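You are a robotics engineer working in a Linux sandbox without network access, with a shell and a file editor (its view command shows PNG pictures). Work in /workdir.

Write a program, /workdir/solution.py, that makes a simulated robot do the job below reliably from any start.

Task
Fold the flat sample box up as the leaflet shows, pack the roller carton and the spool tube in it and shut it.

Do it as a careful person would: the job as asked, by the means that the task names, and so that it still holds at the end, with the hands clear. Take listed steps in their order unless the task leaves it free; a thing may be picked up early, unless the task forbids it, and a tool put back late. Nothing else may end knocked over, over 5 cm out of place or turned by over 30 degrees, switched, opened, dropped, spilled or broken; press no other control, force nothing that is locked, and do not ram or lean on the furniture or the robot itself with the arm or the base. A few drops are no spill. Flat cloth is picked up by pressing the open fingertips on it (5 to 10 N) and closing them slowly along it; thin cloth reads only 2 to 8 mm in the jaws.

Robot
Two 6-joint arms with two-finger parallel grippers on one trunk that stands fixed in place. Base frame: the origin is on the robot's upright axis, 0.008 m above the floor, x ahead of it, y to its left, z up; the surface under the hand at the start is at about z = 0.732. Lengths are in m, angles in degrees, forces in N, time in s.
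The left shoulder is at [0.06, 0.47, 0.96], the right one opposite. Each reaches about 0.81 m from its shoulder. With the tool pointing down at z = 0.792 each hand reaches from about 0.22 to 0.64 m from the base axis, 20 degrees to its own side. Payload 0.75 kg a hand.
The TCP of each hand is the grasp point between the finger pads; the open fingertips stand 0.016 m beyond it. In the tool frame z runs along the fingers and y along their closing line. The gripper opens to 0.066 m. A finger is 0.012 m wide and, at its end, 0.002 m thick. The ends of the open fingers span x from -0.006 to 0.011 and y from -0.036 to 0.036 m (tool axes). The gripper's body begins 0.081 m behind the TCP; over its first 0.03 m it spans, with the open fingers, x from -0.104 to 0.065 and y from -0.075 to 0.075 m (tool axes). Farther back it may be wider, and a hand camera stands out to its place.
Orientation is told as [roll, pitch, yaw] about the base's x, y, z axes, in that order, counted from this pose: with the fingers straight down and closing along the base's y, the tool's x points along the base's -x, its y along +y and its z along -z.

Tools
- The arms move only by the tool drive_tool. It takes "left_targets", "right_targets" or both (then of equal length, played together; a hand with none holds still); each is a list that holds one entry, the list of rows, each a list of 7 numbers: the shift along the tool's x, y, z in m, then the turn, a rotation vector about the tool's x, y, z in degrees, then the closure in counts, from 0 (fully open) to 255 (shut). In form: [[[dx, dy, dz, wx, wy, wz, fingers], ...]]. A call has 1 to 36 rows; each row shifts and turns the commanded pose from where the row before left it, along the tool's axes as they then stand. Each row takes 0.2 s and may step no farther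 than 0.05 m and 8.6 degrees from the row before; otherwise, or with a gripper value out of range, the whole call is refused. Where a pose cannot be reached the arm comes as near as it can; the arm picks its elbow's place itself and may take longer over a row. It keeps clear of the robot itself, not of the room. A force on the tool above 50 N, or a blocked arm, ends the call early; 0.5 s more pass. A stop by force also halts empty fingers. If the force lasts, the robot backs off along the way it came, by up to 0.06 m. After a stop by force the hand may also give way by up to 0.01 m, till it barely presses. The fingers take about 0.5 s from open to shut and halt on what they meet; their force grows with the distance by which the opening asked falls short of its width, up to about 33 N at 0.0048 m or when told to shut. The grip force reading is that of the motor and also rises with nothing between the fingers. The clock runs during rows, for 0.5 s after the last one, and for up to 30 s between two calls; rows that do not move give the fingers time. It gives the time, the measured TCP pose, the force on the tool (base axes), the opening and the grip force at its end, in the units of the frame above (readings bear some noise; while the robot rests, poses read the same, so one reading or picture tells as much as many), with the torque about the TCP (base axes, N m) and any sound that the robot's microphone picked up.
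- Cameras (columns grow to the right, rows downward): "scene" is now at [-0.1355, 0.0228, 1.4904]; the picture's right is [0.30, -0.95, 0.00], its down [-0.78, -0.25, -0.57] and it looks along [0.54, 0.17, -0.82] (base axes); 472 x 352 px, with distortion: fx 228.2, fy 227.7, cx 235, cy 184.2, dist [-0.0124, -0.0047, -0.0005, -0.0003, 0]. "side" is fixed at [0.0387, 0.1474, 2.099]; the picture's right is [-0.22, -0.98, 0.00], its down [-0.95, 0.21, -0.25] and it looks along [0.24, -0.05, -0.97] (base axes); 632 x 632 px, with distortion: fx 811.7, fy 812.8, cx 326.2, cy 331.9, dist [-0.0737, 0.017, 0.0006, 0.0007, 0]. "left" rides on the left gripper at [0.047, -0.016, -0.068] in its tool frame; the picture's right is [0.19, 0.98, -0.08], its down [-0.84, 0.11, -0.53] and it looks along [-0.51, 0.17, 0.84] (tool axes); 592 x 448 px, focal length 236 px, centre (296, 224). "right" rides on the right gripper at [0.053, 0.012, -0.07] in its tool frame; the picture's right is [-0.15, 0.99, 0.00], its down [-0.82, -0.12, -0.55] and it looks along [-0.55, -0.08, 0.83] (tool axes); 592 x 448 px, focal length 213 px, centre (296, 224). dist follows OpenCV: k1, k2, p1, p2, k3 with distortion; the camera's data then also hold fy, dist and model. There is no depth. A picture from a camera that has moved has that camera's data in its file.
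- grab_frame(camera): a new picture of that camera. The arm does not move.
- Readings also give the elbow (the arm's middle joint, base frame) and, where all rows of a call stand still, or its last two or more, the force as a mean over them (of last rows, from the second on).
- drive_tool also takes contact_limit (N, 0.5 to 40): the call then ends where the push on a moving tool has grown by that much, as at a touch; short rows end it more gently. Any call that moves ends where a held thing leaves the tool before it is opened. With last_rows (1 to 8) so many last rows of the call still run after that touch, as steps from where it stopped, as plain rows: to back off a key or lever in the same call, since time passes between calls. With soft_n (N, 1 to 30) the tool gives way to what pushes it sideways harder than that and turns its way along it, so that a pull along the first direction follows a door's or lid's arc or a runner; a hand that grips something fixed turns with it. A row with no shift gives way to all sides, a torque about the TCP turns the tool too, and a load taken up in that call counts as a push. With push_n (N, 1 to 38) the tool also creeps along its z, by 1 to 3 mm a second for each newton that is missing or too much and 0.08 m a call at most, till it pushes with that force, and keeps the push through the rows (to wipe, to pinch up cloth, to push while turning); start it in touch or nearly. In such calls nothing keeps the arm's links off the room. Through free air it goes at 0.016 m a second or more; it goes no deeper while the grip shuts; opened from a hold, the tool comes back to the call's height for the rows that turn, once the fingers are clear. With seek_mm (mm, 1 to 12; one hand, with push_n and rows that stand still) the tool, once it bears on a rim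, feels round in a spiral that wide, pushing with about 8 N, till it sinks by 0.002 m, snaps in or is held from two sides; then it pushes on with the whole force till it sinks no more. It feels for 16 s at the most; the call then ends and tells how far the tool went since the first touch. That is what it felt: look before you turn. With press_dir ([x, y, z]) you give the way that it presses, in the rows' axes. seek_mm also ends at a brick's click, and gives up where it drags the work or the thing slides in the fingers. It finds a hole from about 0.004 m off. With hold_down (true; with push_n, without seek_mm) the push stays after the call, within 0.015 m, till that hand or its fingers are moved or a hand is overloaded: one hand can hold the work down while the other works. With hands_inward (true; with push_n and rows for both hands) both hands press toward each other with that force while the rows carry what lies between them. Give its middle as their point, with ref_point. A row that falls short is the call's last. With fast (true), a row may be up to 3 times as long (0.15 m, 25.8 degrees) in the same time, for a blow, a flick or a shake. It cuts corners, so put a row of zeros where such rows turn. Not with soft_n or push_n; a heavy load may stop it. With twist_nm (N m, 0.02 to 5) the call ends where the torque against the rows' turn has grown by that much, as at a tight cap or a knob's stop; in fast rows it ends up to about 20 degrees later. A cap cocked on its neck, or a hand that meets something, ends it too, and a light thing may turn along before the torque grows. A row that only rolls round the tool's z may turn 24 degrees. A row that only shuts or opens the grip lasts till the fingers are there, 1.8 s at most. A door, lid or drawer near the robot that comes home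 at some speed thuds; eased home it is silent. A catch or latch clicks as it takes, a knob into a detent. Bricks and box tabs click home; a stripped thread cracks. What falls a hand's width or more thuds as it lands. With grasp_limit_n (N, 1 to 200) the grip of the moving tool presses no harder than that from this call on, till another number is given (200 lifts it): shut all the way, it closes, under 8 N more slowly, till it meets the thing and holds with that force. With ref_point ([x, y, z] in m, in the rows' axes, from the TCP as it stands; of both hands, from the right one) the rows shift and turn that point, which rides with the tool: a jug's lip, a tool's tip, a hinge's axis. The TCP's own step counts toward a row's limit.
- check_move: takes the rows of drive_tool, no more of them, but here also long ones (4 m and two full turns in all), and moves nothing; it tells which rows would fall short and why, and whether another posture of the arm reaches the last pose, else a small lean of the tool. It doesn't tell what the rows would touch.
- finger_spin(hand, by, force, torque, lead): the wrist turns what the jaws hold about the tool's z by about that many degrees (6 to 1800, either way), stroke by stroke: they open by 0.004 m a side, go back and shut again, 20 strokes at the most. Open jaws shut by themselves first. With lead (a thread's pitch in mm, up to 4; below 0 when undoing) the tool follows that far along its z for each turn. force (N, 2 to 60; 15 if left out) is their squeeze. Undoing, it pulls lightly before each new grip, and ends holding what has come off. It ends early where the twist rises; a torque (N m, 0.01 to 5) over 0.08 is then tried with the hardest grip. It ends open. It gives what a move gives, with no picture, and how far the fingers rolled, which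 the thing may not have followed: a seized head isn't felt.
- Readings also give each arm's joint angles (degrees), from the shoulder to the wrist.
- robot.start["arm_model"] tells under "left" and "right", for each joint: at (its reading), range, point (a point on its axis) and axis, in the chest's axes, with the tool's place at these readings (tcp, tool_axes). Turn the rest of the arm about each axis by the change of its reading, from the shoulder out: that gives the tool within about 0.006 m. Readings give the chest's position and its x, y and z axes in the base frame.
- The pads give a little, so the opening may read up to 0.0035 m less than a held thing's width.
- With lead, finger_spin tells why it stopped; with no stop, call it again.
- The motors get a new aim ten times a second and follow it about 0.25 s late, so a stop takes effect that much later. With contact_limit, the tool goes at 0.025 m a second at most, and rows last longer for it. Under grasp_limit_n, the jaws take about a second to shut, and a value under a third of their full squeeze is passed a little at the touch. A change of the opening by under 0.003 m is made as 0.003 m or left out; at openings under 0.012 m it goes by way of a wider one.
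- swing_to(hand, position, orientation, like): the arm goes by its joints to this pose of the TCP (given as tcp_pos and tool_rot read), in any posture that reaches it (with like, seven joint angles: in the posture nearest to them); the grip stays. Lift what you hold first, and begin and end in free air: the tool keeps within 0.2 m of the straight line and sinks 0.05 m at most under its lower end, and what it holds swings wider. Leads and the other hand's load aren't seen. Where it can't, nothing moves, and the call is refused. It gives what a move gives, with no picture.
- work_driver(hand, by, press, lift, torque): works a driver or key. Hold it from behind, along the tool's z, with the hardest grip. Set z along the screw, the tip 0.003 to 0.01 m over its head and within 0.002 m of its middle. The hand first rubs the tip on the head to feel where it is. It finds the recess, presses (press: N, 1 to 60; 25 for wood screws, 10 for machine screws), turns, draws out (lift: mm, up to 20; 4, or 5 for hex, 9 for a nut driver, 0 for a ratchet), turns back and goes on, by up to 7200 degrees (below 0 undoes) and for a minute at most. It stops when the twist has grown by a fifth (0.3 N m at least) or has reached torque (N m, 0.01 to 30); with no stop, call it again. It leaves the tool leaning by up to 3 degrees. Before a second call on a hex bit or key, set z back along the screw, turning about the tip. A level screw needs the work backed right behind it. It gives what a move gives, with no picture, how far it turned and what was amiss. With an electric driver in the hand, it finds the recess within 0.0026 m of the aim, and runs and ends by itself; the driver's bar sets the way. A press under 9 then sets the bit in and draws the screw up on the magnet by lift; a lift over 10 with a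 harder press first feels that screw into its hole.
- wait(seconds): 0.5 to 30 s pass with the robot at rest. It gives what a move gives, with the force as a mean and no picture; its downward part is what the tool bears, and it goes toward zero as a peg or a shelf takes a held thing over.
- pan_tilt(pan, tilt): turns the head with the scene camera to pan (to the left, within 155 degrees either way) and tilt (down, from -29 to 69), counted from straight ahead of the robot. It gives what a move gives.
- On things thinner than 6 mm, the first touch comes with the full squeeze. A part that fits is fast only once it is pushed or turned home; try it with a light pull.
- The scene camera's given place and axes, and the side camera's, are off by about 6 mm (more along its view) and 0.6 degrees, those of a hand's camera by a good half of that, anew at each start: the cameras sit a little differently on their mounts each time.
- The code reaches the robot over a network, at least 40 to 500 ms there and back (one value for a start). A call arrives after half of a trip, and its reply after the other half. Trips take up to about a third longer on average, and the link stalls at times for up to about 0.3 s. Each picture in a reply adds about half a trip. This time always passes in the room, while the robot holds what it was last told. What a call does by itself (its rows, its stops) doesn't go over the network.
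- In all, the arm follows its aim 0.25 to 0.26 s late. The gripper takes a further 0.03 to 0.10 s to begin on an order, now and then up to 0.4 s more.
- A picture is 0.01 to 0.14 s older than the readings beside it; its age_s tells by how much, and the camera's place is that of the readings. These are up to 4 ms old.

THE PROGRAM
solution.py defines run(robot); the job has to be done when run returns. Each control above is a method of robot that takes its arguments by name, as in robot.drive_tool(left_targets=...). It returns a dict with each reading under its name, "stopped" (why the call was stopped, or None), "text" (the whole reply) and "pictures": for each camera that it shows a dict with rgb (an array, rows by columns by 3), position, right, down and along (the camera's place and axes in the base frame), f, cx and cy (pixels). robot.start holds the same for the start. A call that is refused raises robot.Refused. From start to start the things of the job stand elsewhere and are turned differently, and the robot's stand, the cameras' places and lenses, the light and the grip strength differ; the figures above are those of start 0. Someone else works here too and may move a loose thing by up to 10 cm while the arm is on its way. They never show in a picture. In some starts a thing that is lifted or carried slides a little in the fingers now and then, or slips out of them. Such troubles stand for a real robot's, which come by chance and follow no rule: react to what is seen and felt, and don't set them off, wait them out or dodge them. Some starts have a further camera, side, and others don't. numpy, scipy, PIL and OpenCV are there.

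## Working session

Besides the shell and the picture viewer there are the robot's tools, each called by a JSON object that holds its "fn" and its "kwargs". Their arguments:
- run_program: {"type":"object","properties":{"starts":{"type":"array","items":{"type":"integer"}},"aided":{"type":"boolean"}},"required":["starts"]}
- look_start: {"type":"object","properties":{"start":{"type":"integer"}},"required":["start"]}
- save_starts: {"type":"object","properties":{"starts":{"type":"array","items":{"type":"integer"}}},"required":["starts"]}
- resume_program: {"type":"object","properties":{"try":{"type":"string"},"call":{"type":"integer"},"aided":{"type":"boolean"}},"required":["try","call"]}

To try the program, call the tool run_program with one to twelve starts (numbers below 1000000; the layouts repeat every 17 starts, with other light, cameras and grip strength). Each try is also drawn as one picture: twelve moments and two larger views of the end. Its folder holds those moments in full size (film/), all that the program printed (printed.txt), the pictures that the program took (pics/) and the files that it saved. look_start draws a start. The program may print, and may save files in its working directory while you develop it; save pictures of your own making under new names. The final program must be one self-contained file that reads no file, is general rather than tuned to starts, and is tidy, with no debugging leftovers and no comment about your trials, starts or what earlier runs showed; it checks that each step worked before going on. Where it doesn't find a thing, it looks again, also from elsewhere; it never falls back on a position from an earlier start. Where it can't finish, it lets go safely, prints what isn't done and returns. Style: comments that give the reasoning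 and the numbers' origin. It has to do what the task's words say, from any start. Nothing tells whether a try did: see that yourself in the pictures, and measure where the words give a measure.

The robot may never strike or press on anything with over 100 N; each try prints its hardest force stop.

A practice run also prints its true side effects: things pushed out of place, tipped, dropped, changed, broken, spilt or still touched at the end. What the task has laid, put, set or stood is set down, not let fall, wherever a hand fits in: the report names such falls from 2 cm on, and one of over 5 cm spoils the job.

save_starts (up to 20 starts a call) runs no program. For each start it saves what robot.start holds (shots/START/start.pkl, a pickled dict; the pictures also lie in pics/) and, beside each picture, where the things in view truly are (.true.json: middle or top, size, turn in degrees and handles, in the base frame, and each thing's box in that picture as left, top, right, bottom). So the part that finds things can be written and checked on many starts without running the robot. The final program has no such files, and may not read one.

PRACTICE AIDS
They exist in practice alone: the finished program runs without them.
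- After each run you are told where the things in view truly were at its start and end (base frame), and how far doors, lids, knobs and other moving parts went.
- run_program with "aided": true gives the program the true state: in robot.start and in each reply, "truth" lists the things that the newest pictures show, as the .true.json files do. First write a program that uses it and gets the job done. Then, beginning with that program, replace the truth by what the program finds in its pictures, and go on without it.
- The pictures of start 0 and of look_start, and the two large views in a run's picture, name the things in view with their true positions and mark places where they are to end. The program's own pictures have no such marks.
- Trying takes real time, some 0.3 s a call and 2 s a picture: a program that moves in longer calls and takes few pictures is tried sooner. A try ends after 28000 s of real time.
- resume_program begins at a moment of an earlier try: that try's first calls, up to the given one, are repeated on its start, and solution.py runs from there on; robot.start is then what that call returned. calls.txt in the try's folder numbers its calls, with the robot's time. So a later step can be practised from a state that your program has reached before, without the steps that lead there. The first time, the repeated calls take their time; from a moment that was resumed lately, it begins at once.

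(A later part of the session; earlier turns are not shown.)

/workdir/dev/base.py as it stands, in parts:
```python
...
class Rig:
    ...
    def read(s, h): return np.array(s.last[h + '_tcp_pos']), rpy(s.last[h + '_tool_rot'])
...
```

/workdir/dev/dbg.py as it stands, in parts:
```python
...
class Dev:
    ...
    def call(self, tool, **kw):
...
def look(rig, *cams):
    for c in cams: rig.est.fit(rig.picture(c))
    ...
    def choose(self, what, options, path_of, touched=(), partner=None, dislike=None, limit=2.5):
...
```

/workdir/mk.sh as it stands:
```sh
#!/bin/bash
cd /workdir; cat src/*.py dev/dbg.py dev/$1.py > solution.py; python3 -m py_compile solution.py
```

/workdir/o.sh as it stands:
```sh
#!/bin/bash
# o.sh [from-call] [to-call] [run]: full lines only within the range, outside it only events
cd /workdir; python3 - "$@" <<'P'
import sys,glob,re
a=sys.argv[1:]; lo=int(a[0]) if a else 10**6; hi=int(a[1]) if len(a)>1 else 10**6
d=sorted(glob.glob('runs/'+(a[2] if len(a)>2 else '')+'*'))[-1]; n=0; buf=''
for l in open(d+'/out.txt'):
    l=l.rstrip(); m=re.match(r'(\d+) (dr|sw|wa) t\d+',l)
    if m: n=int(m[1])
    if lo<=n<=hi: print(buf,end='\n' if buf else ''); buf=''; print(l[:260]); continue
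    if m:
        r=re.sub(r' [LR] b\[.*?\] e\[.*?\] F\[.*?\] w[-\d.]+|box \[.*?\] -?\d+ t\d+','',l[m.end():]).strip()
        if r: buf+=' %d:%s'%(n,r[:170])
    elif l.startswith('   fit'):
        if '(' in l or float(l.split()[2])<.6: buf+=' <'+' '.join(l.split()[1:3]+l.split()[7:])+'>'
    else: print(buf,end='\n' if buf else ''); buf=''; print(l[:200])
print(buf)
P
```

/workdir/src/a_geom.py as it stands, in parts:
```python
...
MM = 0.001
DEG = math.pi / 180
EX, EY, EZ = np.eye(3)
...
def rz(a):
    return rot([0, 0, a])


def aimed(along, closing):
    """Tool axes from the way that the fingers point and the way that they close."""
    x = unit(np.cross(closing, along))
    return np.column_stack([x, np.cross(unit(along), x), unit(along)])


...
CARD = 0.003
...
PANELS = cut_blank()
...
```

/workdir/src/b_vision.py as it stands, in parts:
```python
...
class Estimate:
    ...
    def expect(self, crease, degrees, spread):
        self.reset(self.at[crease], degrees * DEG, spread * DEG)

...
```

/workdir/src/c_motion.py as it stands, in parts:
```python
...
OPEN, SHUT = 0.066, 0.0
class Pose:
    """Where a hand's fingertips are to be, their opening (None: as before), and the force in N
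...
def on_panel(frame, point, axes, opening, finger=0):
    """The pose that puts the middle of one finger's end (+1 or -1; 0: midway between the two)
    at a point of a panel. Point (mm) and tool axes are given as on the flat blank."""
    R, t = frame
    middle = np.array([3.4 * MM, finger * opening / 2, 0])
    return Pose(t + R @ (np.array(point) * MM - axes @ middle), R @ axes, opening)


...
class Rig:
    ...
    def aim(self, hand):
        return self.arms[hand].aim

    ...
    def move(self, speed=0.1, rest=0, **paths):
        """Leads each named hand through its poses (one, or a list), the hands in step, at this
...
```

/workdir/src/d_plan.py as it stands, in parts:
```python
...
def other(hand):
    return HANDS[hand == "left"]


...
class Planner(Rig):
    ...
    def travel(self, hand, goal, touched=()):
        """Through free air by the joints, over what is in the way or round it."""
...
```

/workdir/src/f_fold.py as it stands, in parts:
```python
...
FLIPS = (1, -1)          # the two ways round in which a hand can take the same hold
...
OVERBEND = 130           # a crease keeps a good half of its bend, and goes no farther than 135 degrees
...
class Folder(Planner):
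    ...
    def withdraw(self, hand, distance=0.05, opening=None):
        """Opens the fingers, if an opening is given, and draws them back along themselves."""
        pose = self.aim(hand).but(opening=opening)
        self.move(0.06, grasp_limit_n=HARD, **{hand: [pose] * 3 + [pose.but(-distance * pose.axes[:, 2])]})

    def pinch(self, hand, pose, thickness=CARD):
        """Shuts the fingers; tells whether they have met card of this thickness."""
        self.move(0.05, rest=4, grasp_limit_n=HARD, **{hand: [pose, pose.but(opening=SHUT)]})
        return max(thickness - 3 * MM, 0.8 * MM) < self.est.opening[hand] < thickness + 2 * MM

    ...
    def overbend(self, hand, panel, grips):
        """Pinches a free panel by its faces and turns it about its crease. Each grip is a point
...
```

```bash
cd /workdir && cat src/f_fold.py dev/dbg.py dev/e7.py
```

```text
# ---------------------------------------------------------------- folding

FLIPS = (1, -1)          # the two ways round in which a hand can take the same hold
HARD = 200               # the grip limit that lifts the limit
OVERBEND = 130           # a crease keeps a good half of its bend, and goes no farther than 135 degrees


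def press(newtons):
    return (0, 0, -newtons)


class Folder(Planner):

    def shape(self, place=None, **degrees):
        """The panels' frames as they are, but for these creases and, if given, the box's pose."""
        angles = {**self.est.angles(), **{c: a * DEG for c, a in degrees.items()}}
        return folded(angles, *(place or self.est.box_pose()))

    def park(self, hand):
        side = 1 if hand == "left" else -1
        self.travel(hand, Pose([0.33, side * 0.33, self.bench() + 0.22], rz(-side * 20 * DEG) @ DOWN))

    def withdraw(self, hand, distance=0.05, opening=None):
        """Opens the fingers, if an opening is given, and draws them back along themselves."""
        pose = self.aim(hand).but(opening=opening)
        self.move(0.06, grasp_limit_n=HARD, **{hand: [pose] * 3 + [pose.but(-distance * pose.axes[:, 2])]})

    def pinch(self, hand, pose, thickness=CARD):
        """Shuts the fingers; tells whether they have met card of this thickness."""
        self.move(0.05, rest=4, grasp_limit_n=HARD, **{hand: [pose, pose.but(opening=SHUT)]})
        return max(thickness - 3 * MM, 0.8 * MM) < self.est.opening[hand] < thickness + 2 * MM

    def slide(self, hand, place):
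        """Takes the box, which this hand has hold of, along the bench to (x, y, yaw)."""
        i, pose = self.est.at["box"][[0, 1, 5]], self.aim(hand)
        middle, change = self.est.box_pose()[0], place - self.est.x[i]
        self.move(0.06, rest=1, **{hand: [
            Pose(middle + [x, y, 0] + rz(turn) @ (pose.tip - middle), rz(turn) @ pose.axes, pose.opening, pose.push)
            for x, y, turn in np.linspace(change / 4, change, 4)]})
        self.est.x[i] = place

    def lever(self, creases, width_mm):
        """One stroke at a panel that lies too flat for a finger to get under it. One finger pins
        the panel next to it, the other squeezes its cut edge, and the hand tilts inward, so no
        net force shoves the light blank."""
        parent, at, out, _ = PANELS[creases[0]]
        hinge, angle = np.cross(out, EZ), sum(map(self.est.angle, creases))
        inset = 60 - width_mm
        span = (inset + width_mm * math.cos(angle * DEG) - 2) * MM

        def pose(flip, along, lean, tilt, width, height=0):
            axes = rot(tilt * DEG * hinge) @ rot(lean * DEG * out) @ aimed(-EZ, flip * out)
            height += 1.5 + 5 * abs(math.sin(lean * DEG))
            return on_panel(self.est.frames()[parent], at / MM - inset * out + along * hinge + height * EZ,
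                            axes, width, -flip)

        def path(hand, top, *hold):
            return [(pose(*hold, tilt, OPEN if tilt < 0 else span),
                     self.shape(**{c: (angle + max(tilt, 0)) / len(creases) for c in creases}))
                    for tilt in (-3, top / 2, top)]
        hand, top, *hold = self.choose(
            "lever up the " + creases[-1],
            itertools.product(HANDS, (46, 40, 32), FLIPS, (-50, -25, 0, 25, 50), (0, -10, 10, -20, 20)),
            path, ("bottom", parent, *creases), dislike=lambda h, top, f, along, lean: (46 - top) / 30 + abs(along) / 500
            + abs(lean) / (40 if angle < 8 else 200) + 0.2 * (h != self.busy))
        self.take_turn(hand)
        self.travel(hand, pose(*hold, -3, OPEN, 18 + width_mm * math.sin(angle * DEG)))
        self.look(hand)
        down, force = pose(*hold, -3, OPEN), press(22)
        self.move(0.04, **{hand: [down.but(5 * MM * EZ), down, down.but(push=press(11)), down.but(push=force)]})
        strokes = [pose(*hold, tilt, span - tilt * 0.12 * MM).but(opening=SHUT, push=force)
                   for tilt in [-3] * 6 + list(np.linspace(-3, top, 5))]
        self.move(0.05, rest=8, grasp_limit_n=11, **{hand: strokes})
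        self.move(0.05, grasp_limit_n=HARD, **{hand: pose(*hold, top, OPEN, 5)})
        self.withdraw(hand)
        for crease in creases:
            self.est.expect(crease, 0.62 * ((angle + top + 5) / len(creases) - 13), 8)

    def take_turn(self, hand):
        if hand != self.busy:
            self.park(other(hand))
        self.busy = hand

    def overbend_side(self, side, then_to):
        """Squeezes a half-raised side upright between the fingers, bends it far inward, and
        meanwhile takes the box to its next place."""
        _, at, out, _ = PANELS[side]
        hinge, angle = np.cross(out, EZ), self.est.angle(side)

        def pose(flip, along, lean, angle, opening):
            axes = rz(lean * DEG) @ aimed(-out, flip * EZ)
            return on_panel(self.shape(**{side: angle})[side], at / MM + 16 * out + along * hinge, axes, opening)

        def straddle(*hold):
            return pose(*hold, 90, 0.058).but(self.est.box_pose()[1] @ out * 0.024 * math.cos(angle * DEG) - 0.011 * EZ)
        hand, *hold = self.choose(
            "overbend a side", itertools.product(HANDS, FLIPS, (-40, -20, 0, 20, 40), (0, -10, 10, -20, 20, -30, 30)),
            lambda hand, *hold: [(straddle(*hold), self.shape())] + [
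                (pose(*hold, a, CARD), self.shape(**{side: a})) for a in (90, OVERBEND)],
            ("bottom", side), dislike=lambda h, f, along, lean: abs(along) / 300 + abs(lean) / 300 + 0.2 * (h != self.busy))
        self.take_turn(hand)
        self.travel(hand, straddle(*hold).but(0.055 * EZ))
        self.look(hand)
        self.move(0.05, **{hand: straddle(*hold)})
        self.move(0.025, rest=3, **{hand: pose(*hold, 90, SHUT)})
        if self.est.opening[hand] < 6 * MM and self.pinch(hand, pose(*hold, 90, 0.01)):
            self.move(0.05, **{hand: [pose(*hold, a, SHUT) for a in (110, OVERBEND)]})
            self.slide(hand, then_to)
            self.call("wait", seconds=5)
            self.move(0.05, **{hand: [pose(*hold, a, SHUT) for a in (110, 95)]})
            self.est.expect(side, 75, 8)
        self.withdraw(hand, opening=0.05)

    def raise_side(self, side, then_to):
        for _ in range(8):
            if self.est.angle(side) < 27:
                self.lever([side], 48.2)
            else:
                self.overbend_side(side, then_to)
            self.look(self.busy)
            if self.est.angle(side) > 58:
                return
        raise Stuck("a side does not stay up")

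    def hold_down(self, hand, places, newtons, partner=None):
        """Stands both open fingertips on the flat card at one of these places along its middle."""
        def pose(y, yaw, lean):
            return on_panel(self.est.frames()["bottom"], (0, y, 1.5 + 5 * abs(math.sin(lean * DEG))),
                            rz(yaw * DEG) @ ry(lean * DEG) @ DOWN, 0.04)
        flat = [n for n, (R, _) in self.est.frames().items() if R[2, 2] > 0.98]
        _, *hold = self.choose(
            "hold the box down", itertools.product([hand], places, range(0, 360, 15), (0, -15, 15, -25, 25, -35, 35)),
            lambda _, *hold: [(pose(*hold), self.shape())], flat, partner,
            lambda _, y, yaw, lean: abs(lean) / 300 + places.index(y) / 10)
        down = pose(*hold)
        self.travel(hand, down.but(-0.06 * down.axes[:, 2]))
        self.move(0.05, **{hand: [down.but(5 * MM * EZ)] + [down.but(push=press(k * newtons)) for k in (0, 0.3, 0.6, 1)]})

    def overbend(self, hand, panel, grips):
        """Pinches a free panel by its faces and turns it about its crease. Each grip is a point
        of the flat blank (mm) and the heading in which the fingers come to it."""
        angle = self.est.angle(panel)

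        def pose(flip, grip, angle, opening):
            axes = aimed(rz(grip[2] * DEG) @ EX, flip * EZ)
            return on_panel(self.shape(**{panel: angle})[panel], (*grip[:2], 0), axes, opening)

        def before(pose):
            return pose.but(-0.04 * pose.axes[:, 2])
        _, *hold = self.choose(
            "bend the " + panel, itertools.product([hand], FLIPS, grips),
            lambda _, *hold: [(before(pose(*hold, angle, 0.03)), self.shape())] + [
                (pose(*hold, a, CARD), self.shape(**{panel: a})) for a in np.linspace(angle, OVERBEND, 6)],
            (panel,), self.aim(other(hand)))
        self.travel(hand, before(pose(*hold, angle, 0.03)))
        self.look(hand)
        angle = self.est.angle(panel)
        if self.pinch(hand, pose(*hold, angle, 0.03)):
            self.move(0.06, **{hand: [pose(*hold, a, SHUT) for a in np.linspace(angle, OVERBEND, 13)[1:]]})
            self.call("wait", seconds=6)
            self.move(0.06, **{hand: [pose(*hold, a, SHUT) for a in np.linspace(OVERBEND, 80, 6)[1:]]})
            self.est.expect(panel, 75, 8)
        self.withdraw(hand, opening=0.024)
        self.look(hand)

    def fold_ears(self, hand, end):
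        way = 1 if end == "front" else -1
        for s, tag in ((1, "+"), (-1, "-")):
            self.overbend(hand, end + " ear" + tag, [(s * 116, way * 105, (s > 0) * 180 + s * way * slant)
                                                     for slant in (-10, 0, 15, 30)])

    def roll_front(self):
        hand, bent = "left", self.est.angle("top") + self.est.angle("inner")

        def pose(flip, lean, wall, roll, tilt, opening=None):
            """The inner finger's tip 13 mm short of the inner wall's edge."""
            R, t = folded({"front": wall * DEG, "top": roll * DEG / 2, "inner": roll * DEG / 2})["inner"]
            slope = max(wall + roll, 112 - tilt) * DEG
            point = R @ [0, 175.3, -1.5] + t / MM - rx(slope) @ [0, 13, 1.5 * (roll < 90)]
            point[2] = max(point[2], 0.5)
            if opening is None:
                opening = (77 - point[1]) / math.cos(tilt * DEG) * MM
            axes = rx(-tilt * DEG) @ ry(lean * DEG) @ aimed(-EZ, flip * EY)
            frame = self.est.frames()["bottom"]
            push = R[:, 2] * min(wall / 8, 2.5 + (roll > 30) * 3.5) - R[:, 1] * max(3 - wall / 15, 0)
            return on_panel(frame, point, axes, opening, -flip).but(push=frame[0] @ (push if roll <= 90 else press(4)))
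        stages = [(0, bent, 45, SHUT), (10, bent + 5, 45, SHUT), (20, bent + 10, 45, SHUT), (35, 25, 45, SHUT), (50, 25, 45, SHUT),
                  (65, 25, 40, SHUT), (80, 25, 35, SHUT), (90, 30, 30, SHUT), (90, 50, 25, 0.03), (90, 70, 20, 0.05), (90, 90, 15, 0.05),
                  (90, 105, 10), (90, 120, 5), (90, 135, 0), (90, 150, 0), (90, 165, 0), (90, 180, 0)]
        _, *hold = self.choose(
            "roll the front wall", itertools.product([hand], FLIPS, (0, -10, 10, -20)),
            lambda _, *hold: [(pose(*hold, *s), self.shape(front=s[0], top=s[1] / 2, inner=s[1] / 2)) for s in stages[::2]],
            ("bottom", "front", "top", "inner", "front ear+", "front ear-"), dislike=lambda _, flip, lean: abs(lean) / 100)
        ahead = self.est.box_pose()[1] @ EY
        self.travel(hand, pose(*hold, *stages[0]).but(0.012 * ahead + 0.02 * EZ))
        self.hold_down("right", (-25, -35, -45), 25, pose(*hold, *stages[-3]))
        self.look("right", "left")
        self.move(0.03, **{hand: [pose(*hold, *stages[0]).but(0.01 * ahead), pose(*hold, *stages[0])]})
        for s in stages[1:]:
            self.move(0.04, **{hand: pose(*hold, *s)})
            if s[1] in (30, 90, 150): snap(self, 'right')
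        self.move(0.04, rest=5, **{hand: self.aim(hand).but(opening=SHUT, push=press(4))})
        snap(self, 'right')
        self.withdraw(hand, 0.06, 0.03)
        self.look("right", "left")


def overlay(est, pic, text='', scale=1):
    im = np.clip(255 * (pic.rgb[..., ::-1] / 255) ** 0.75, 0, 255).astype(np.uint8).copy()
    which, agree, on_card = getattr(est, 'agreed', (np.zeros(0, int), [], []))
    uv = pic.project(est.outline(pic, est.frames(), which)[0])
    if pic.camera not in HANDS:
        c = pic.project(est.box_pose()[0] + [0, 0, .03]); r = 0.3 * pic.focal[0] / np.linalg.norm(pic.eye - est.box_pose()[0]); k = 296 / r
        im = cv2.warpAffine(im, np.array([[k, 0, 296 - k * c[0]], [0, k, 224 - k * c[1]]]), (592, 448), flags=cv2.INTER_CUBIC); uv = (uv - c) * k + [296, 224]
    for q, a, c in zip(uv, agree, on_card):
        cv2.circle(im, tuple(np.round(q * 4).astype(int)), 4, ((255, 255, 0) if c else (0, 255, 0)) if a else ((255, 0, 255) if c else (0, 0, 255)), -1, cv2.LINE_AA, 2)
    if pic.camera in HANDS: im = im[::-1, ::-1].copy()
    cv2.putText(im, text, (4, 18), 0, 0.6, (0, 255, 255), 2)
    return im


import pickle, os, sys, traceback
class Dev:
    log = []; calls = 0; out = None; n = 0; keys = None
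def say(*a):
    if Dev.out is None: Dev.out = open('out.txt', 'w')
    print(*a, file=Dev.out, flush=True)
def f1(v, k=1): return '[' + ' '.join('%.1f' % (x * k) for x in v) + ']'
SHORT = {'left side': 'side+', 'right side': 'side-', 'left front ear': 'front ear+', 'right front ear': 'front ear-', 'left back ear': 'back ear+', 'right back ear': 'back ear-', 'front wall': 'front', 'wall top': 'top', 'inner wall': 'inner', 'back wall': 'back', 'lid': 'lid', 'lid flap': 'flap', 'left lid wing': 'wing+', 'right lid wing': 'wing-'}
def true_angles(r): return {SHORT[t['name'][16:]]: t['now'] for t in r.get('truth', []) if 'now' in t}
def truth_line(r):
    b = [t for t in r.get('truth', []) if t['name'] == 'flat sample box']
    a = ' '.join('%s=%.0f' % (k.replace('ront ear', 'e').replace('ack ear', 'e'), v) for k, v in sorted(true_angles(r).items()) if abs(v) >= 1)
    return ('box %s %.0f t%.0f ' % (f1(b[0]['centre'], 1000).replace('.0', ''), (b[0]['yaw'] + 360) % 360 - 180, b[0]['tilt']) if b else '') + a
if 'Rig' in globals():
    _call = Rig.call
    def call(self, tool, **kw):
        r = _call(self, tool, **kw); Dev.calls += 1
        Dev.log.append((Dev.calls, tool, {h: (a.command.copy(), a.wanted.copy(), a.way.copy()) for h, a in self.arms.items()}, r, pickle.dumps(self.est.__dict__) if tool == 'grab_frame' else None))
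        if tool in ('drive_tool', 'swing_to', 'wait'):
            s = '%d %s t%.0f' % (Dev.calls, tool[:2], r['t'])
            for h in HANDS:
                if h + '_targets' in kw or kw.get('hand') == h:
                    o, R = self.est.box_pose()
                    s += ' %s b%s e%s F%s w%.1f' % (h[0].upper(), f1((self.tip(h) - o) @ R, 1000), f1((self.tip(h) - self.aim(h).tip) @ R, 1000), f1(r.get(h + '_mean force', r[h + '_force']) @ R), r[h + '_gripper_width'] * 1000)
            ex = {k: v for k, v in r.items() if v and not k.startswith(('left_', 'right_', 'left joints', 'right joints', 'chest', 'head')) and k not in ('t', 'text', 'truth', 'pictures') and not k.startswith('stopped in')}
            tl = truth_line(r)
            ta = {k: round(v) for k, v in true_angles(r).items()}; old = Dev.keys or ('', {}); bx = tl[:tl.find(' ', tl.find(' t') + 1)] if tl.startswith('box') else ''
            ch = ' '.join('%s=%d' % (k.replace('ront ear', 'e').replace('ack ear', 'e'), v) for k, v in sorted(ta.items()) if abs(v - old[1].get(k, 0)) >= 2)
            say(s, bx if bx != old[0] else '', ch, ex or ''); Dev.keys = (bx, {**old[1], **{k: v for k, v in ta.items() if abs(v - old[1].get(k, 0)) >= 2}}); Dev.truth = {**getattr(Dev, 'truth', {}), **true_angles(r)}
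        return r
    Rig.call = call
    _fit = Estimate.fit
    def fit(self, pic, *a, **k):
        f = _fit(self, pic, *a, **k)
        if Dev.calls:
            b = self.x[self.at['box']]
            say('   fit', pic.camera, '%.2f' % f, f1(b[:3], 1000), '%.1f' % (b[5] / DEG), ' '.join('%s=%.0f(%.0f)' % (c.replace('ront ear', 'e').replace('ack ear', 'e'), self.angle(c), v) for c, v in sorted(getattr(Dev, 'truth', {}).items()) if abs(self.angle(c) - v) > 3))
            cv2.imwrite('o%03d_%s.jpg' % (Dev.calls, pic.camera), overlay(self, pic, '%d %s' % (Dev.calls, pic.camera)))
        return f
    Estimate.fit = fit
def pack(o):
    if type(o).__name__ in CLASSES: return ('@', type(o).__name__, pack({k: v for k, v in o.__dict__.items() if k != 'robot'}))
    if isinstance(o, dict): return {k: pack(v) for k, v in o.items()}
    if isinstance(o, list): return [pack(v) for v in o]
    return o
def unpack(o):
    if isinstance(o, tuple) and len(o) == 3 and isinstance(o[0], str) and o[0] == '@':
        x = object.__new__(globals()[o[1]]); x.__dict__.update(unpack(o[2])); return x
    if isinstance(o, dict): return {k: unpack(v) for k, v in o.items()}
    if isinstance(o, list): return [unpack(v) for v in o]
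    return o
CLASSES = ('Rig', 'Arm', 'Pose', 'Estimate', 'Item', 'Bench')
def key_of(r): return '%s_%s' % ('_'.join('%.3f' % v for v in r['left_tcp_pos'] + r['right_tcp_pos']), r['t'])
def checkpoint(rig, name):
    r = rig.call('wait', seconds=0.5)
    os.makedirs('/workdir/ck', exist_ok=True)
    pickle.dump((np.array(r['left_tcp_pos'] + r['right_tcp_pos'] + [r['t'] / 1000]), Dev.calls, name, pack(rig)), open('/workdir/ck/%s_%d.pkl' % (os.path.basename(os.getcwd()), Dev.calls), 'wb'))
    say('CHECKPOINT', name, os.path.basename(os.getcwd()), Dev.calls)
def restore(robot):
    import glob
    r = robot.start
    if r['t'] == 0: return Rig(robot), None
    k = np.array(r['left_tcp_pos'] + r['right_tcp_pos'] + [r['t'] / 1000])
    best = min((pickle.load(open(f, 'rb')) for f in sorted(glob.glob('/workdir/ck/*.pkl'))[::-1]), key=lambda c: np.linalg.norm(c[0] - k))
    rig = unpack(best[3]); rig.robot = robot; Dev.calls = best[1]; say('restored', best[1], best[2], np.linalg.norm(best[0] - k))
    return rig, best[2]
def snap(rig, *cams):
    for c in cams:
        pic = rig.picture(c); rig.est.agreed = (np.zeros(0, int), [], [])
        cv2.imwrite('o%03d_%s.jpg' % (Dev.calls, c), overlay(rig.est, pic, '%d %s' % (Dev.calls, c)))
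def run(robot):
    rig, at = restore(robot)
    try: experiment(rig, at)
    except Exception: say(traceback.format_exc()); print('EXC')
    finally: pickle.dump(Dev.log, open('log.pkl', 'wb'))
def tool(yaw=0, lean=0, toward=0):
    """fingers lean by `lean` deg toward azimuth `toward`; yaw as in tool_rot"""
    return rot(lean * DEG * np.array([math.sin(toward * DEG), -math.cos(toward * DEG), 0])) @ rz(yaw * DEG) @ DOWN
def park(h): return Pose([0.33, 0.36 if h == 'left' else -0.36, 0.95], tool())
def calibrate(rig):
    est = rig.est
    b = [t for t in rig.robot.start['truth'] if t['name'] == 'flat sample box'][0]
    est.x[est.at['box']] = [*b['centre'], 0, 0, wrap((b['yaw'] - 180) * DEG)]
    for h in HANDS: rig.swing(h, park(h))
    est.fit(rig.picture('scene')); est.fit(rig.picture('side'))
    for h, s in (('right', -1), ('left', 1)):
        done = False
        for p, R in (([0.38, 0.05 * s, 0.93], tool(-30 * s)), ([0.43, 0.0, 0.83], tool(-80 * s, 25, -70 * s)), ([0.40, 0.0, 0.84], tool(20 * s, 45, -60 * s)), ([0.42, 0.1 * s, 0.86], tool(-120 * s, 20, -90 * s)), ([0.33, 0.02 * s, 0.85], tool(30 * s, 0))):
            rig.move(0.15, rest=2, **{h: Pose(p, R)}); pic = rig.picture(h)
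            if not done: done = est.fit_fingers(pic); say('fingers', done, f1(est.x[est.at[h]][:3], 1000))
            est.fit(pic)
        say('mount', f1(est.x[est.at[h]][:3], 1000))
        rig.move(0.2, **{h: park(h)})
def at_box(rig, p, R, opening=None, finger=0, push=(0, 0, 0)):
    o, B = rig.est.box_pose(); R = B @ R
    return Pose(o + B @ (np.array(p) * MM) - R @ [3.4 * MM, finger * (opening or 0) / 2, 0], R, opening, B @ np.array(push, float))
def look(rig, *cams):
    for c in cams: rig.est.fit(rig.picture(c))
def sync(rig, *cams):
    """dev: take crease angles and rough box pose from the truth, then refine by pictures"""
    est = rig.est
    for k, v in true_angles(rig.reply).items(): est.expect(k, v, 2)
    b = [t for t in rig.reply['truth'] if t['name'] == 'flat sample box']
    if b:
        i = est.at['box']; est.x[i[:2]] = np.array(b[0]['centre'][:2]) - [.002, .001]; est.x[i[5]] = wrap((b[0]['yaw'] - 180) * DEG)
    est.loosen_box(2, 1); look(rig, *cams)
if 'Folder' in globals():
    def _look(self, *cams): sync(self, *cams)
    if not hasattr(Folder, 'look'): Folder.look = _look
    Arm.lost = False; Folder.busy = 'left'; Folder.obstacles = {}
    _choose = Planner.choose
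    def choose(self, what, options, path_of, touched=(), partner=None, dislike=None, limit=2.5):
        import time; t0 = time.process_time(); options = list(options)
        try: o = _choose(self, what, options, path_of, touched, partner, dislike, limit); bad = None
        except Stuck as e: o = _choose(self, what, options, path_of, touched, partner, dislike, 1e12); bad = e
        m = {}
        for p, f in path_of(*o):
            for n, v in self.margins(o[0], p, f, touched, partner): m[n] = min(m.get(n, 99), v)
        low = {n: round(v) for n, v in m.items() if v < 20}
        if not what.startswith('move the') or min(m.values()) < 5: say('  plan', what, tuple(x if isinstance(x, (str, tuple)) else round(float(x), 3) for x in o), low, '%.1fs' % (time.process_time() - t0))
        if bad: raise bad
        return o
    Planner.choose = choose
    CLASSES += ('Folder', 'Job')
    _restore = restore
    def restore(robot):
        cls = globals().get('Job', Folder)
        if robot.start['t'] == 0: return cls(robot), None
        rig, at = _restore(robot); rig.__class__ = cls
        return rig, at
def experiment(rig, at):
    est = rig.est
    if at == 'ready':
        rig.raise_side('side+', np.array([.385, 0.0, 0]))
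        rig.raise_side('side-', np.array([.355, 0, 0])); checkpoint(rig, 'sides'); at = 'sides'
    if at == 'sides':
        rig.hold_down('left', (150, 140), 12); rig.fold_ears('right', 'back'); rig.withdraw('left')
        rig.hold_down('right', (-190, -220), 12); rig.fold_ears('left', 'front'); rig.withdraw('right')
        checkpoint(rig, 'ears'); at = 'ears'
    if at == 'ears':
        rig.busy = 'left'; rig.lever(['top', 'inner'], 53); rig.look('left'); checkpoint(rig, 'levered')
    rig.roll_front(); checkpoint(rig, 'front')
```

```bash
cd /workdir && ls runs v | head -80; cat show.py; cat lib.py util.py; ./o.sh
```

```text
runs:
002_start16
003_start14
003_start16
005_start15
006_start15
007_start15
008_start15
009_start15
010_start15
011_start15
012_start15
013_start15
014_start15
015_start15
016_start15
017_start15

v:
a.png
leaf.png
rect11.png
rect15.png
rect7.png
rect9.png
rect_a.png
rect_l0.png
rect_l6.png
rect_r0.png
scenes.png
sides.png
import sys,glob,cv2
from util import sheet
d=sorted(glob.glob('/workdir/runs/'+(sys.argv[1] if len(sys.argv)>1 and sys.argv[1]!='-' else '')+'*'))[-1]
fs=sorted(glob.glob(d+'/o*.jpg'))
if len(sys.argv)>2:
    sel=[]
    for a in sys.argv[2:]:
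        lo,hi=(list(map(int,a.split('-')))*2)[:2]; sel+=[f for f in fs if lo<=int(f.split('/o')[-1].split('_')[0])<=hi]
    fs=sel
n=len(fs); print(d,n); sheet([cv2.imread(f) for f in fs],'/workdir/v/a.png',*((n,592) if n<3 else (2,592) if n==4 else (3,480) if n<=9 else (4,400)))
import glob,pickle,sys,json,time
from util import truth,start,sheet,gam
for f in sorted(glob.glob('/workdir/src/*.py'))+['/workdir/dev/dbg.py']: exec(compile(open(f).read(),f,'exec'))
np.set_printoptions(suppress=True,precision=1,linewidth=200)
import pickle,json,glob,sys
import numpy as np, cv2
def truth(i):
    th={}
    for f in glob.glob(f'shots/{i}/pics/*.true.json'):
        for t in json.load(open(f))['things']:
            t.pop('box',None); th[t['name']]=t
    return th
def start(i): return pickle.load(open(f'shots/{i}/start.pkl','rb'))
def project(p,P):
    P=np.asarray(P,float); d=P-np.asarray(p['position'])
    z=d@np.asarray(p['along']); x=d@np.asarray(p['right'])/z; y=d@np.asarray(p['down'])/z
    if 'dist' in p:
        k1,k2,p1,p2,k3=p['dist']; r2=x*x+y*y; k=1+k1*r2+k2*r2*r2+k3*r2**3
        x,y=x*k+2*p1*x*y+p2*(r2+2*x*x), y*k+p1*(r2+2*y*y)+2*p2*x*y
    return np.stack([p['f']*x+p['cx'],p.get('fy',p['f'])*y+p['cy']],-1)
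def sheet(ims,path,cols=3,w=592):
    out=[]
    for im in ims:
        h=int(w*448/592); s=min(w/im.shape[1],h/im.shape[0]); r=cv2.resize(im,None,fx=s,fy=s,interpolation=cv2.INTER_AREA if s<1 else cv2.INTER_CUBIC)
        c=np.zeros((h,w,3),np.uint8); c[:min(h,r.shape[0]),:min(w,r.shape[1])]=r[:h,:w]; out.append(c)
    while len(out)%cols: out.append(np.zeros_like(out[0]))
    cv2.imwrite(path,np.vstack([np.hstack(out[i:i+cols]) for i in range(0,len(out),cols)]))
def gam(im,g=0.6): return (255*(im/255.)**g).astype(np.uint8)
restored 47 ready 0.0005385164807134941
  plan lever up the side+ ('left', 46.0, 1.0, -50.0, 0.0) {'bench': 17} 0.1s
 51:side+=48 52:side+=22
  plan lever up the side+ ('left', 46.0, 1.0, 0.0, -10.0) {'bench': 14} 0.2s
 58:side+=70 59:side+=36
  plan overbend a side ('left', -1.0, 0.0, 10.0) {} 0.1s
 65:side+=83 66:side+=75 67:side+=43
  plan overbend a side ('left', -1.0, 0.0, 0.0) {} 0.0s
 72:side+=80 73:side+=89 74:side+=128 77:side+=95 78:side+=75
  plan lever up the side- ('left', 46.0, -1.0, 50.0, 0.0) {'reach': 16, 'bench': 17, 'deck': -1} 0.7s
 83:side-=55 84:side-=27
  plan lever up the side- ('left', 46.0, 1.0, 25.0, 10.0) {'reach': 16, 'bench': 16} 0.3s
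 91:side-=78 92:side-=42
  plan overbend a side ('left', -1.0, 20.0, -20.0) {} 0.2s
 98:side-=88 99:side-=73 100:side-=45
  plan overbend a side ('left', -1.0, 20.0, -20.0) {'reach': 15} 0.2s
 105:side-=88 107:side-=123 110:side-=94 111:side-=72
CHECKPOINT sides 017_start15 113
  plan hold the box down ('left', 150.0, 315.0, 0.0) {} 0.0s
  plan bend the back ear+ ('right', 1.0, (116, -105, 165)) {'reach': 10, 'other hand': 10} 0.1s
 119:be+=130 121:be+=80 122:be+=76
  plan bend the back ear- ('right', -1.0, (-116, -105, 0)) {'deck': -20, 'card': 16} 0.1s
Traceback (most recent call last):
  File "solution.py", line 1188, in run
    try: experiment(rig, at)
         ~~~~~~~~~~^^^^^^^^^
  File "solution.py", line 1252, in experiment
    rig.hold_down('left', (150, 140), 12); rig.fold_ears('right', 'back'); rig.withdraw('left')
                                           ~~~~~~~~~~~~~^^^^^^^^^^^^^^^^^
  File "solution.py", line 1063, in fold_ears
    self.overbend(hand, end + " ear" + tag, [(s * 116, way * 105, (s > 0) * 180 + s * way * slant)
    ~~~~~~~~~~~~~^^^^^^^^^^^^^^^^^^^^^^^^^^^^^^^^^^^^^^^^^^^^^^^^^^^^^^^^^^^^^^^^^^^^^^^^^^^^^^^^^
  File "solution.py", line 1044, in overbend
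    _, *hold = self.choose(
               ~~~~~~~~~~~^
  File "solution.py", line 1236, in choose
    if bad: raise bad
            ^^^^^^^^^
  File "solution.py", line 1229, in choose
    try: o = _choose(self, what, options, path_of, touched, partner, dislike, limit); bad = None
             ~~~~~~~^^^^^^^^^^^^^^^^^^^^^^^^^^^^^^^^^^^^^^^^^^^^^^^^^^^^^^^^^^^^^^^^
  File "solution.py", line 865, in choose
    raise Stuck("there is no room to " + what)
<run_path>.Stuck: there is no room to bend the back ear-
```

View /workdir/start0/pics/000_scene.png

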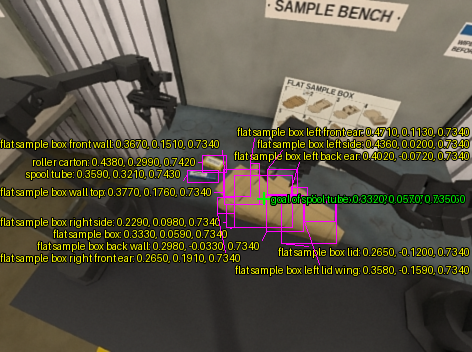

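View /workdir/start0/pics/000_side.png

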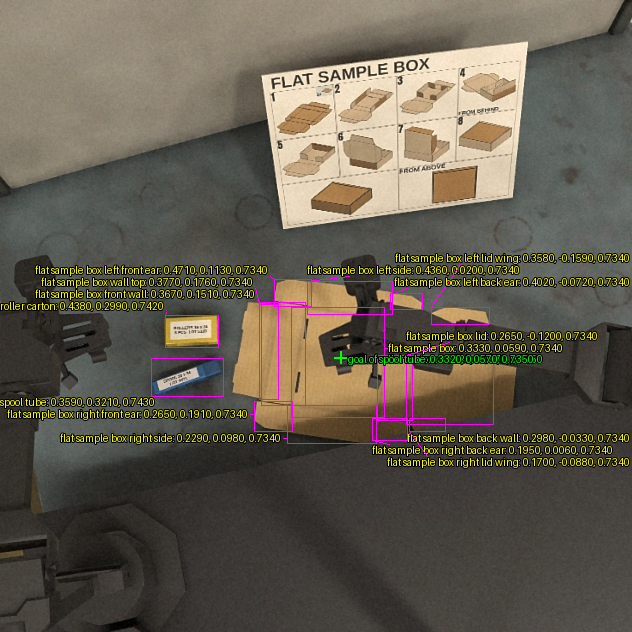

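```bash
cd /workdir && ./o.sh 61 78 | sed -n 5,40p; ./o.sh 96 122 | sed -n 14,56p
```

```text
 58:side+=70 59:side+=36
  plan overbend a side ('left', -1.0, 0.0, 10.0) {} 0.1s
62 dr t144 L b[105.8 -4.4 61.5] e[-0.0 -1.0 0.9] F[-3.1 4.3 0.4] w56.9
   fit left 0.94 [307.7 9.4 750.4] 3.1
64 dr t146 L b[106.0 -2.7 4.2] e[0.2 0.6 -1.4] F[-0.5 0.9 1.4] w56.9
65 dr t149 L b[87.9 -3.8 20.2] e[1.4 -0.4 3.6] F[4.1 -4.9 0.4] w3.5 box [309 9 751] 3 t0 side+=83
66 dr t157 L b[87.4 -3.1 19.9] e[0.9 0.2 3.3] F[0.6 -0.9 -0.1] w7.4 box [304 10 751] 3 t0 side+=75
67 dr t159 L b[84.0 4.3 62.7] e[-2.5 -1.1 -3.1] F[2.3 -4.2 -2.0] w49.9 box [298 9 751] 3 t0 side+=43
   fit left 0.93 [295.3 8.1 750.4] 3.2
  plan overbend a side ('left', -1.0, 0.0, 0.0) {} 0.0s
69 dr t161 L b[103.2 -5.1 61.0] e[-0.4 -1.7 1.0] F[-3.2 4.9 0.2] w57.7
   fit left 0.97 [295.4 8.2 750.4] 3.2
71 dr t163 L b[102.5 -3.2 5.0] e[-1.1 0.2 -0.0] F[-1.0 1.4 1.6] w57.7
72 dr t166 L b[88.0 -2.8 15.7] e[1.5 0.6 -0.3] F[4.2 -6.4 -1.3] w5.5 box [296 8 751] 4 t0 side+=80
73 dr t169 L b[87.2 -3.2 16.8] e[0.7 0.2 0.8] F[4.3 -6.0 0.1] w2.0 box [299 8 751] 4 t0 side+=89
74 dr t171 L b[74.6 -4.4 13.5] e[-1.6 -1.0 1.2] F[0.6 -0.0 1.8] w2.0 box [297 7 751] 4 t0 side+=128
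75 dr t174 L b[166.1 -21.9 13.7] e[1.2 -1.1 1.5] F[-1.4 4.7 2.1] w2.0 box [389 -1 751] 0 t0
76 wa t179
77 dr t181 L b[77.6 7.3 16.4] e[-7.5 10.7 0.5] F[-1.9 2.8 4.1] w2.0 box [381 11 751] 0 t0 side+=95
78 dr t184 L b[74.5 6.1 66.4] e[-6.2 9.5 0.7] F[1.0 -0.5 -2.7] w49.9 box [380 12 751] 0 t0 side+=75
   fit left 0.91 [378.2 10.6 750.4] -0.5
  plan lever up the side- ('left', 46.0, -1.0, 50.0, 0.0) {'reach': 16, 'bench': 17, 'deck': -1} 0.7s
 83:side-=55 84:side-=27
  plan lever up the side- ('left', 46.0, 1.0, 25.0, 10.0) {'reach': 16, 'bench': 16} 0.3s
 91:side-=78 92:side-=42
  plan overbend a side ('left', -1.0, 20.0, -20.0) {} 0.2s
 98:side-=88 99:side-=73 100:side-=45
  plan overbend a side ('left', -1.0, 20.0, -20.0) {'reach': 15} 0.2s
 105:side-=88 107:side-=123 110:side-=94 111:side-=72
CHECKPOINT sides 017_start15 113
  plan hold the box down ('left', 150.0, 315.0, 0.0) {} 0.0s
  plan bend the back ear+ ('right', 1.0, (116, -105, 165)) {'reach': 10, 'other hand': 10} 0.1s
 119:be+=130 121:be+=80 122:be+=76
  plan bend the back ear- ('right', -1.0, (-116, -105, 0)) {'deck': -20, 'card': 16} 0.1s
Traceback (most recent call last):
  File "solution.py", line 1188, in run
  plan overbend a side ('left', -1.0, 20.0, -20.0) {} 0.2s
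97 dr t229 L b[-104.8 22.5 5.4] e[-0.2 -0.7 1.5] F[0.4 -0.4 1.1] w56.9
98 dr t231 L b[-86.2 20.3 18.6] e[0.3 -2.9 3.8] F[-1.6 1.6 3.3] w2.0  side-=88
99 dr t238 L b[-85.6 20.7 17.2] e[0.9 -2.4 2.4] F[-0.1 0.6 2.8] w9.0 box [413 0 751] -3 t0 side-=73
100 dr t241 L b[-87.5 40.2 59.9] e[-1.0 -0.1 -1.9] F[3.6 -3.4 -1.3] w49.5 box [416 0 751] -3 t0 side-=45
   fit left 0.96 [412.5 -1.4 750.4] -3.3
  plan overbend a side ('left', -1.0, 20.0, -20.0) {'reach': 15} 0.2s
102 dr t243 L b[-105.7 20.3 58.5] e[-2.5 -2.9 -0.3] F[-2.2 2.6 0.5] w57.7
   fit left 0.94 [412.7 -1.0 750.3] -3.3
104 dr t245 L b[-105.3 23.1 5.3] e[-2.1 -0.1 1.5] F[0.5 -0.7 1.4] w57.7
105 dr t247 L b[-88.4 22.0 15.5] e[-1.9 -1.2 0.7] F[-2.6 2.6 1.0] w2.0 box [413 -2 752] -3 t0 side-=88
106 dr t250 L b[-87.0 22.3 16.3] e[-0.5 -0.9 1.5] F[-2.2 2.6 0.7] w2.7 box [415 -1 751] -3 t0
107 dr t252 L b[-76.4 22.8 12.9] e[0.6 -0.4 1.6] F[-3.8 3.3 2.1] w3.1 box [418 -1 751] -3 t0 side-=123
108 dr t255 L b[-135.4 17.1 13.2] e[0.4 0.5 1.9] F[4.2 -3.1 -2.8] w3.1 box [360 2 751] 1 t0
109 wa t260
110 dr t262 L b[-86.2 22.4 14.9] e[-1.0 -0.8 0.2] F[1.5 -4.3 -0.6] w2.7 box [357 0 751] 0 t0 side-=94
111 dr t266 L b[-84.4 40.8 61.3] e[-3.3 0.5 -0.3] F[1.6 -3.5 -2.6] w49.5  side-=72
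   fit left 0.98 [355.3 -0.3 750.3] 0.6
113 wa t267
CHECKPOINT sides 017_start15 113
  plan hold the box down ('left', 150.0, 315.0, 0.0) {} 0.0s
114 dr t273 L b[0.8 148.1 64.3] e[-1.6 0.5 2.8] F[0.3 -0.7 1.3] w40.6
115 dr t276 L b[2.1 149.3 2.0] e[-0.3 1.7 0.5] F[0.2 -0.0 15.8] w40.6
  plan bend the back ear+ ('right', 1.0, (116, -105, 165)) {'reach': 10, 'other hand': 10} 0.1s
116 dr t280 R b[105.6 -114.6 66.7] e[0.7 -2.5 0.2] F[-5.0 -3.1 0.3] w29.3
   fit right 0.74 [354.5 -0.1 750.4] 0.5
118 dr t284 R b[96.1 -102.9 30.9] e[1.2 -1.2 1.7] F[2.3 0.0 4.6] w2.0
119 dr t289 R b[73.3 -52.2 36.8] e[1.0 -1.0 1.1] F[-4.6 -6.2 2.8] w2.0 box [358 0 751] 1 t0 be+=130
120 wa t296
121 dr t299 R b[67.2 -76.7 38.9] e[1.4 -0.4 1.3] F[4.9 3.4 0.3] w2.0  be+=80
122 dr t301 R b[66.8 -79.1 87.1] e[-0.0 -0.5 -0.4] F[0.6 0.3 -2.5] w23.8  be+=76
   fit right 0.85 [356.2 -0.8 750.4] 0.5
  plan bend the back ear- ('right', -1.0, (-116, -105, 0)) {'deck': -20, 'card': 16} 0.1s
Traceback (most recent call last):
  File "solution.py", line 1188, in run
    try: experiment(rig, at)
         ~~~~~~~~~~^^^^^^^^^
  File "solution.py", line 1252, in experiment
    rig.hold_down('left', (150, 140), 12); rig.fold_ears('right', 'back'); rig.withdraw('left')
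                                           ~~~~~~~~~~~~~^^^^^^^^^^^^^^^^^
  File "solution.py", line 1063, in fold_ears
    self.overbend(hand, end + " ear" + tag, [(s * 116, way * 105, (s > 0) * 180 + s * way * slant)
    ~~~~~~~~~~~~~^^^^^^^^^^^^^^^^^^^^^^^^^^^^^^^^^^^^^^^^^^^^^^^^^^^^^^^^^^^^^^^^^^^^^^^^^^^^^^^^^
```

```bash
cd /workdir && python3 - <<'P'
s=open('src/f_fold.py').read()
s=s.replace("if self.est.opening[hand] < 6 * MM and self.pinch(hand, pose(*hold, 90, 0.01)):","if 0.8 * MM < self.est.opening[hand] < 10 * MM:")
a=s.index("    def overbend(self, hand, panel, grips):"); b=s.index("    def roll_front")
s=s[:a]+'''    def overbend(self, hand, panel, grips, stands=()):
        """Pinches a free panel by its faces and turns it about its crease. Each grip is a point
        of the flat blank (mm) and the heading in which the fingers come to it. To gain room,
        the hand may also bring the panel that this one hangs on to one of the given stands."""
        parent = PANELS[panel][0]

        def shape(stand, angle):
            return self.shape(**{parent: stand or self.est.angle(parent), panel: angle})

        def pose(flip, grip, stand, angle, opening):
            axes = aimed(rz(grip[2] * DEG) @ EX, flip * EZ)
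            return on_panel(shape(stand, angle)[panel], (*grip[:2], 0), axes, opening)

        def astride(flip, grip, stand, back):
            axes = pose(flip, grip, stand, self.est.angle(panel), 0).axes
            return Pose(pose(flip, grip, None, self.est.angle(panel), 0).tip - back * axes[:, 2], axes, 0.03)
        _, *hold = self.choose(
            "bend the " + panel, itertools.product([hand], FLIPS, grips, (None, *stands)),
            lambda _, *hold: [(astride(*hold, 0.04), self.shape())] + [
                (pose(*hold, a, CARD), shape(hold[2], a)) for a in np.linspace(self.est.angle(panel), OVERBEND, 6)],
            (panel,), self.aim(other(hand)), lambda _, flip, grip, stand: 0.1 * bool(stand))
        self.travel(hand, astride(*hold, 0.04))
        self.look(hand)
        angle = self.est.angle(panel)
        self.move(0.05, **{hand: astride(*hold, 0)})
        if self.pinch(hand, pose(*hold, angle, SHUT)):
            self.move(0.06, **{hand: [pose(*hold, a, SHUT) for a in np.linspace(angle, OVERBEND, 13)[1:]]})
            self.call("wait", seconds=6)
            self.move(0.06, **{hand: [pose(*hold, a, SHUT) for a in np.linspace(OVERBEND, 80, 6)[1:]]})
            self.est.expect(panel, 75, 8)
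        self.withdraw(hand, opening=0.024)
        self.look(hand)

    def fold_ears(self, hand, end):
        way = 1 if end == "front" else -1
        for s, tag in ((1, "+"), (-1, "-")):
            self.overbend(hand, end + " ear" + tag, [(s * 116, way * 105, (s > 0) * 180 + s * way * slant)
                                                     for slant in (-10, 0, 15, 30)], (85, 95))

'''+s[b:]
open('src/f_fold.py','w').write(s)
P
./mk.sh e7
```

```text
(no output)
```

{"fn": "resume_program", "kwargs": {"try": "017_start15", "call": 113, "aided": true}}

```text
start 15: the program ran to its end; ended at 464 s after 83 calls; force stops 0; side effects: sample box is still touched; sample box inner is still touched; picture: runs/018_start15/film.png
truly, at the start (base frame, m): flat sample box middle [0.48, 0.018, 0.751], turned -177.0 degrees; roller carton middle [0.578, 0.303, 0.759], turned -54.0 degrees; flat sample box inside top [0.48, 0.016, 0.752], turned -177.0 degrees; spool tube middle [0.332, 0.272, 0.76], turned -32.0 degrees; flat sample box right side middle [0.369, 0.012, 0.751], turned to 0.0 degrees (shut 90.0, open 0.0); flat sample box right back ear middle [0.375, -0.086, 0.751], turned to 0.0 degrees (shut 90.0, open 0.0); flat sample box right front ear middle [0.364, 0.112, 0.751], turned to -0.0 degrees (shut 90.0, open 0.0); flat sample box back wall middle [0.485, -0.081, 0.751], turned to -0.0 degrees (shut 90.0, open 0.0); flat sample box right lid wing middle [0.39, -0.182, 0.751], turned to 0.0 degrees (shut 90.0, open 0.0); flat sample box inner wall middle [0.472, 0.17, 0.751], turned to 0.0 degrees (shut 90.0, open 0.0); flat sample box front wall middle [0.475, 0.116, 0.751], turned to -0.0 degrees (shut 90.0, open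 0.0); flat sample box wall top middle [0.473, 0.143, 0.751], turned to -0.0 degrees (shut 90.0, open 0.0); flat sample box lid middle [0.49, -0.173, 0.751], turned to 0.0 degrees (shut 90.0, open 0.0); flat sample box left side middle [0.59, 0.023, 0.751], turned to 0.0 degrees (shut 90.0, open 0.0); flat sample box left back ear middle [0.595, -0.074, 0.751], turned to 0.0 degrees (shut 90.0, open 0.0); flat sample box left front ear middle [0.585, 0.123, 0.751], turned to -0.0 degrees (shut 90.0, open 0.0)
truly, at the end (base frame, m): flat sample box middle [0.368, -0.023, 0.751], turned -179.0 degrees; roller carton middle [0.578, 0.303, 0.759], turned -54.0 degrees; flat sample box inside top [0.368, -0.025, 0.752], turned -179.0 degrees; spool tube middle [0.302, 0.421, 0.76], turned -32.0 degrees; flat sample box inner wall middle [0.367, 0.038, 0.821], turned to 36.0 degrees (shut 90.0, open 0.0); flat sample box wall top middle [0.367, 0.057, 0.802], turned to 20.8 degrees (shut 90.0, open 0.0); flat sample box back wall middle [0.37, -0.122, 0.751], turned to 0.1 degrees (shut 90.0, open 0.0); flat sample box left back ear middle [0.437, -0.1, 0.78], turned to 75.6 degrees (shut 90.0, open 0.0); flat sample box front wall middle [0.367, 0.054, 0.775], turned to 81.6 degrees (shut 90.0, open 0.0); flat sample box right back ear middle [0.301, -0.102, 0.781], turned to 75.1 degrees (shut 90.0, open 0.0); flat sample box left front ear middle [0.431, 0.05, 0.781], turned to 87.1 degrees (shut 90.0, open 0.0); flat sample box right front ear middle [0.301, 0.048, 0.782], turned to 86.7 degrees (shut 90.0, open 0.0); flat sample box left side middle [0.461, -0.022, 0.774], turned to 75.9 degrees (shut 90.0, open 0.0); flat sample box right side middle [0.275,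 -0.025, 0.774], turned to 72.9 degrees (shut 90.0, open 0.0); flat sample box lid middle [0.371, -0.215, 0.751], turned to -0.1 degrees (shut 90.0, open 0.0); flat sample box left lid wing middle [0.472, -0.216, 0.751], turned to 0.2 degrees (shut 90.0, open 0.0)
truly, parts that move: flat sample box right side turns from 90 (shut) to 0 (open) degrees: 0 at the start, 0 to 123.8 on the way, 72.9 at the end; flat sample box right back ear turns from 90 (shut) to 0 (open) degrees: 0 at the start, 0 to 129.2 on the way, 75.1 at the end; flat sample box right front ear turns from 90 (shut) to 0 (open) degrees: -0 at the start, -0 to 129.3 on the way, 86.7 at the end; flat sample box back wall turns from 90 (shut) to 0 (open) degrees: -0 at the start, -2.6 to 0.6 on the way, 0.1 at the end; flat sample box right lid wing turns from 90 (shut) to 0 (open) degrees: 0 at the start, 0 to 0.1 on the way, 0.1 at the end; flat sample box inner wall turns from 90 (shut) to 0 (open) degrees: 0 at the start, 0 to 60.9 on the way, 36 at the end; flat sample box front wall turns from 90 (shut) to 0 (open) degrees: -0 at the start, -2.2 to 94.9 on the way, 81.6 at the end; flat sample box wall top turns from 90 (shut) to 0 (open) degrees: -0 at the start, -0.2 to 33.4 on the way, 20.8 at the end
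```

```bash
cd /workdir && ./o.sh
```

```text
restored 113 sides 0.00029999999999998084
  plan hold the box down ('left', 150.0, 315.0, 0.0) {} 0.0s
 114:side+=74 side-=72
  plan bend the back ear+ ('right', 1.0, (116, -105, 180), 95.0) {'other hand': 16, 'card': 16} 0.2s
 119:front=-2 side+=95 120:be+=130 side+=92 122:be+=81 front=0 123:be+=76 side+=76
  plan bend the back ear- ('right', 1.0, (-116, -105, 0), 95.0) {'card': 17} 0.1s
 128:be-=2 side-=95 129:be-=129 side-=92 131:be-=81 132:be-=76 side-=72
  plan hold the box down ('right', -190.0, 45.0, 0.0) {} 0.0s
  plan bend the front ear+ ('left', -1.0, (116, 105, 195), 85.0) {} 0.2s
 140:side+=84 141:fe+=130 143:fe+=80 side+=86 144:fe+=76 side+=76
  plan bend the front ear- ('left', -1.0, (-116, 105, 0), 95.0) {'card': 17} 0.2s
 149:back=-3 lid=2 side-=93 150:fe-=129 152:back=0 fe-=81 lid=0 153:fe-=76 side-=73
CHECKPOINT ears 018_start15 156
  plan lever up the inner ('left', 40.0, -1.0, 0.0, 0.0) {} 0.1s
 160:inner=28 top=22 161:inner=9 top=6
CHECKPOINT levered 018_start15 164
  plan roll the front wall ('left', 1.0, 0.0) {'bench': 14} 0.1s
  plan hold the box down ('right', -45.0, 330.0, 35.0) {'other hand': 2, 'card': 14} 0.5s
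 172:front=4 inner=16 top=13 173:front=10 inner=22 top=19 174:front=25 175:front=42 inner=20 176:front=57 fe+=78 side+=74 177:front=73 fe+=84 fe-=83 side-=70 178:front=86 fe+=88 fe-=89 180:front=92 fe+=99 fe-=101 inner=25 top=21 181:front=95 fe+=106 fe-=107 inner=31 side-=72 top=25 182:fe+=109 fe-=111 inner=47 side+=76 side-=75 184:inner=54 side-=77 185:fe-=113 inner=58 side+=78 186:fe+=119 fe-=122 inner=61 side+=80 side-=80 top=27 187:inner=59 top=29 189:top=31 191:fe+=121 fe-=124 inner=57 top=33 193:front=82 fe+=87 fe-=87 inner=36 side+=76 side-=73 top=21
CHECKPOINT front 018_start15 196
```

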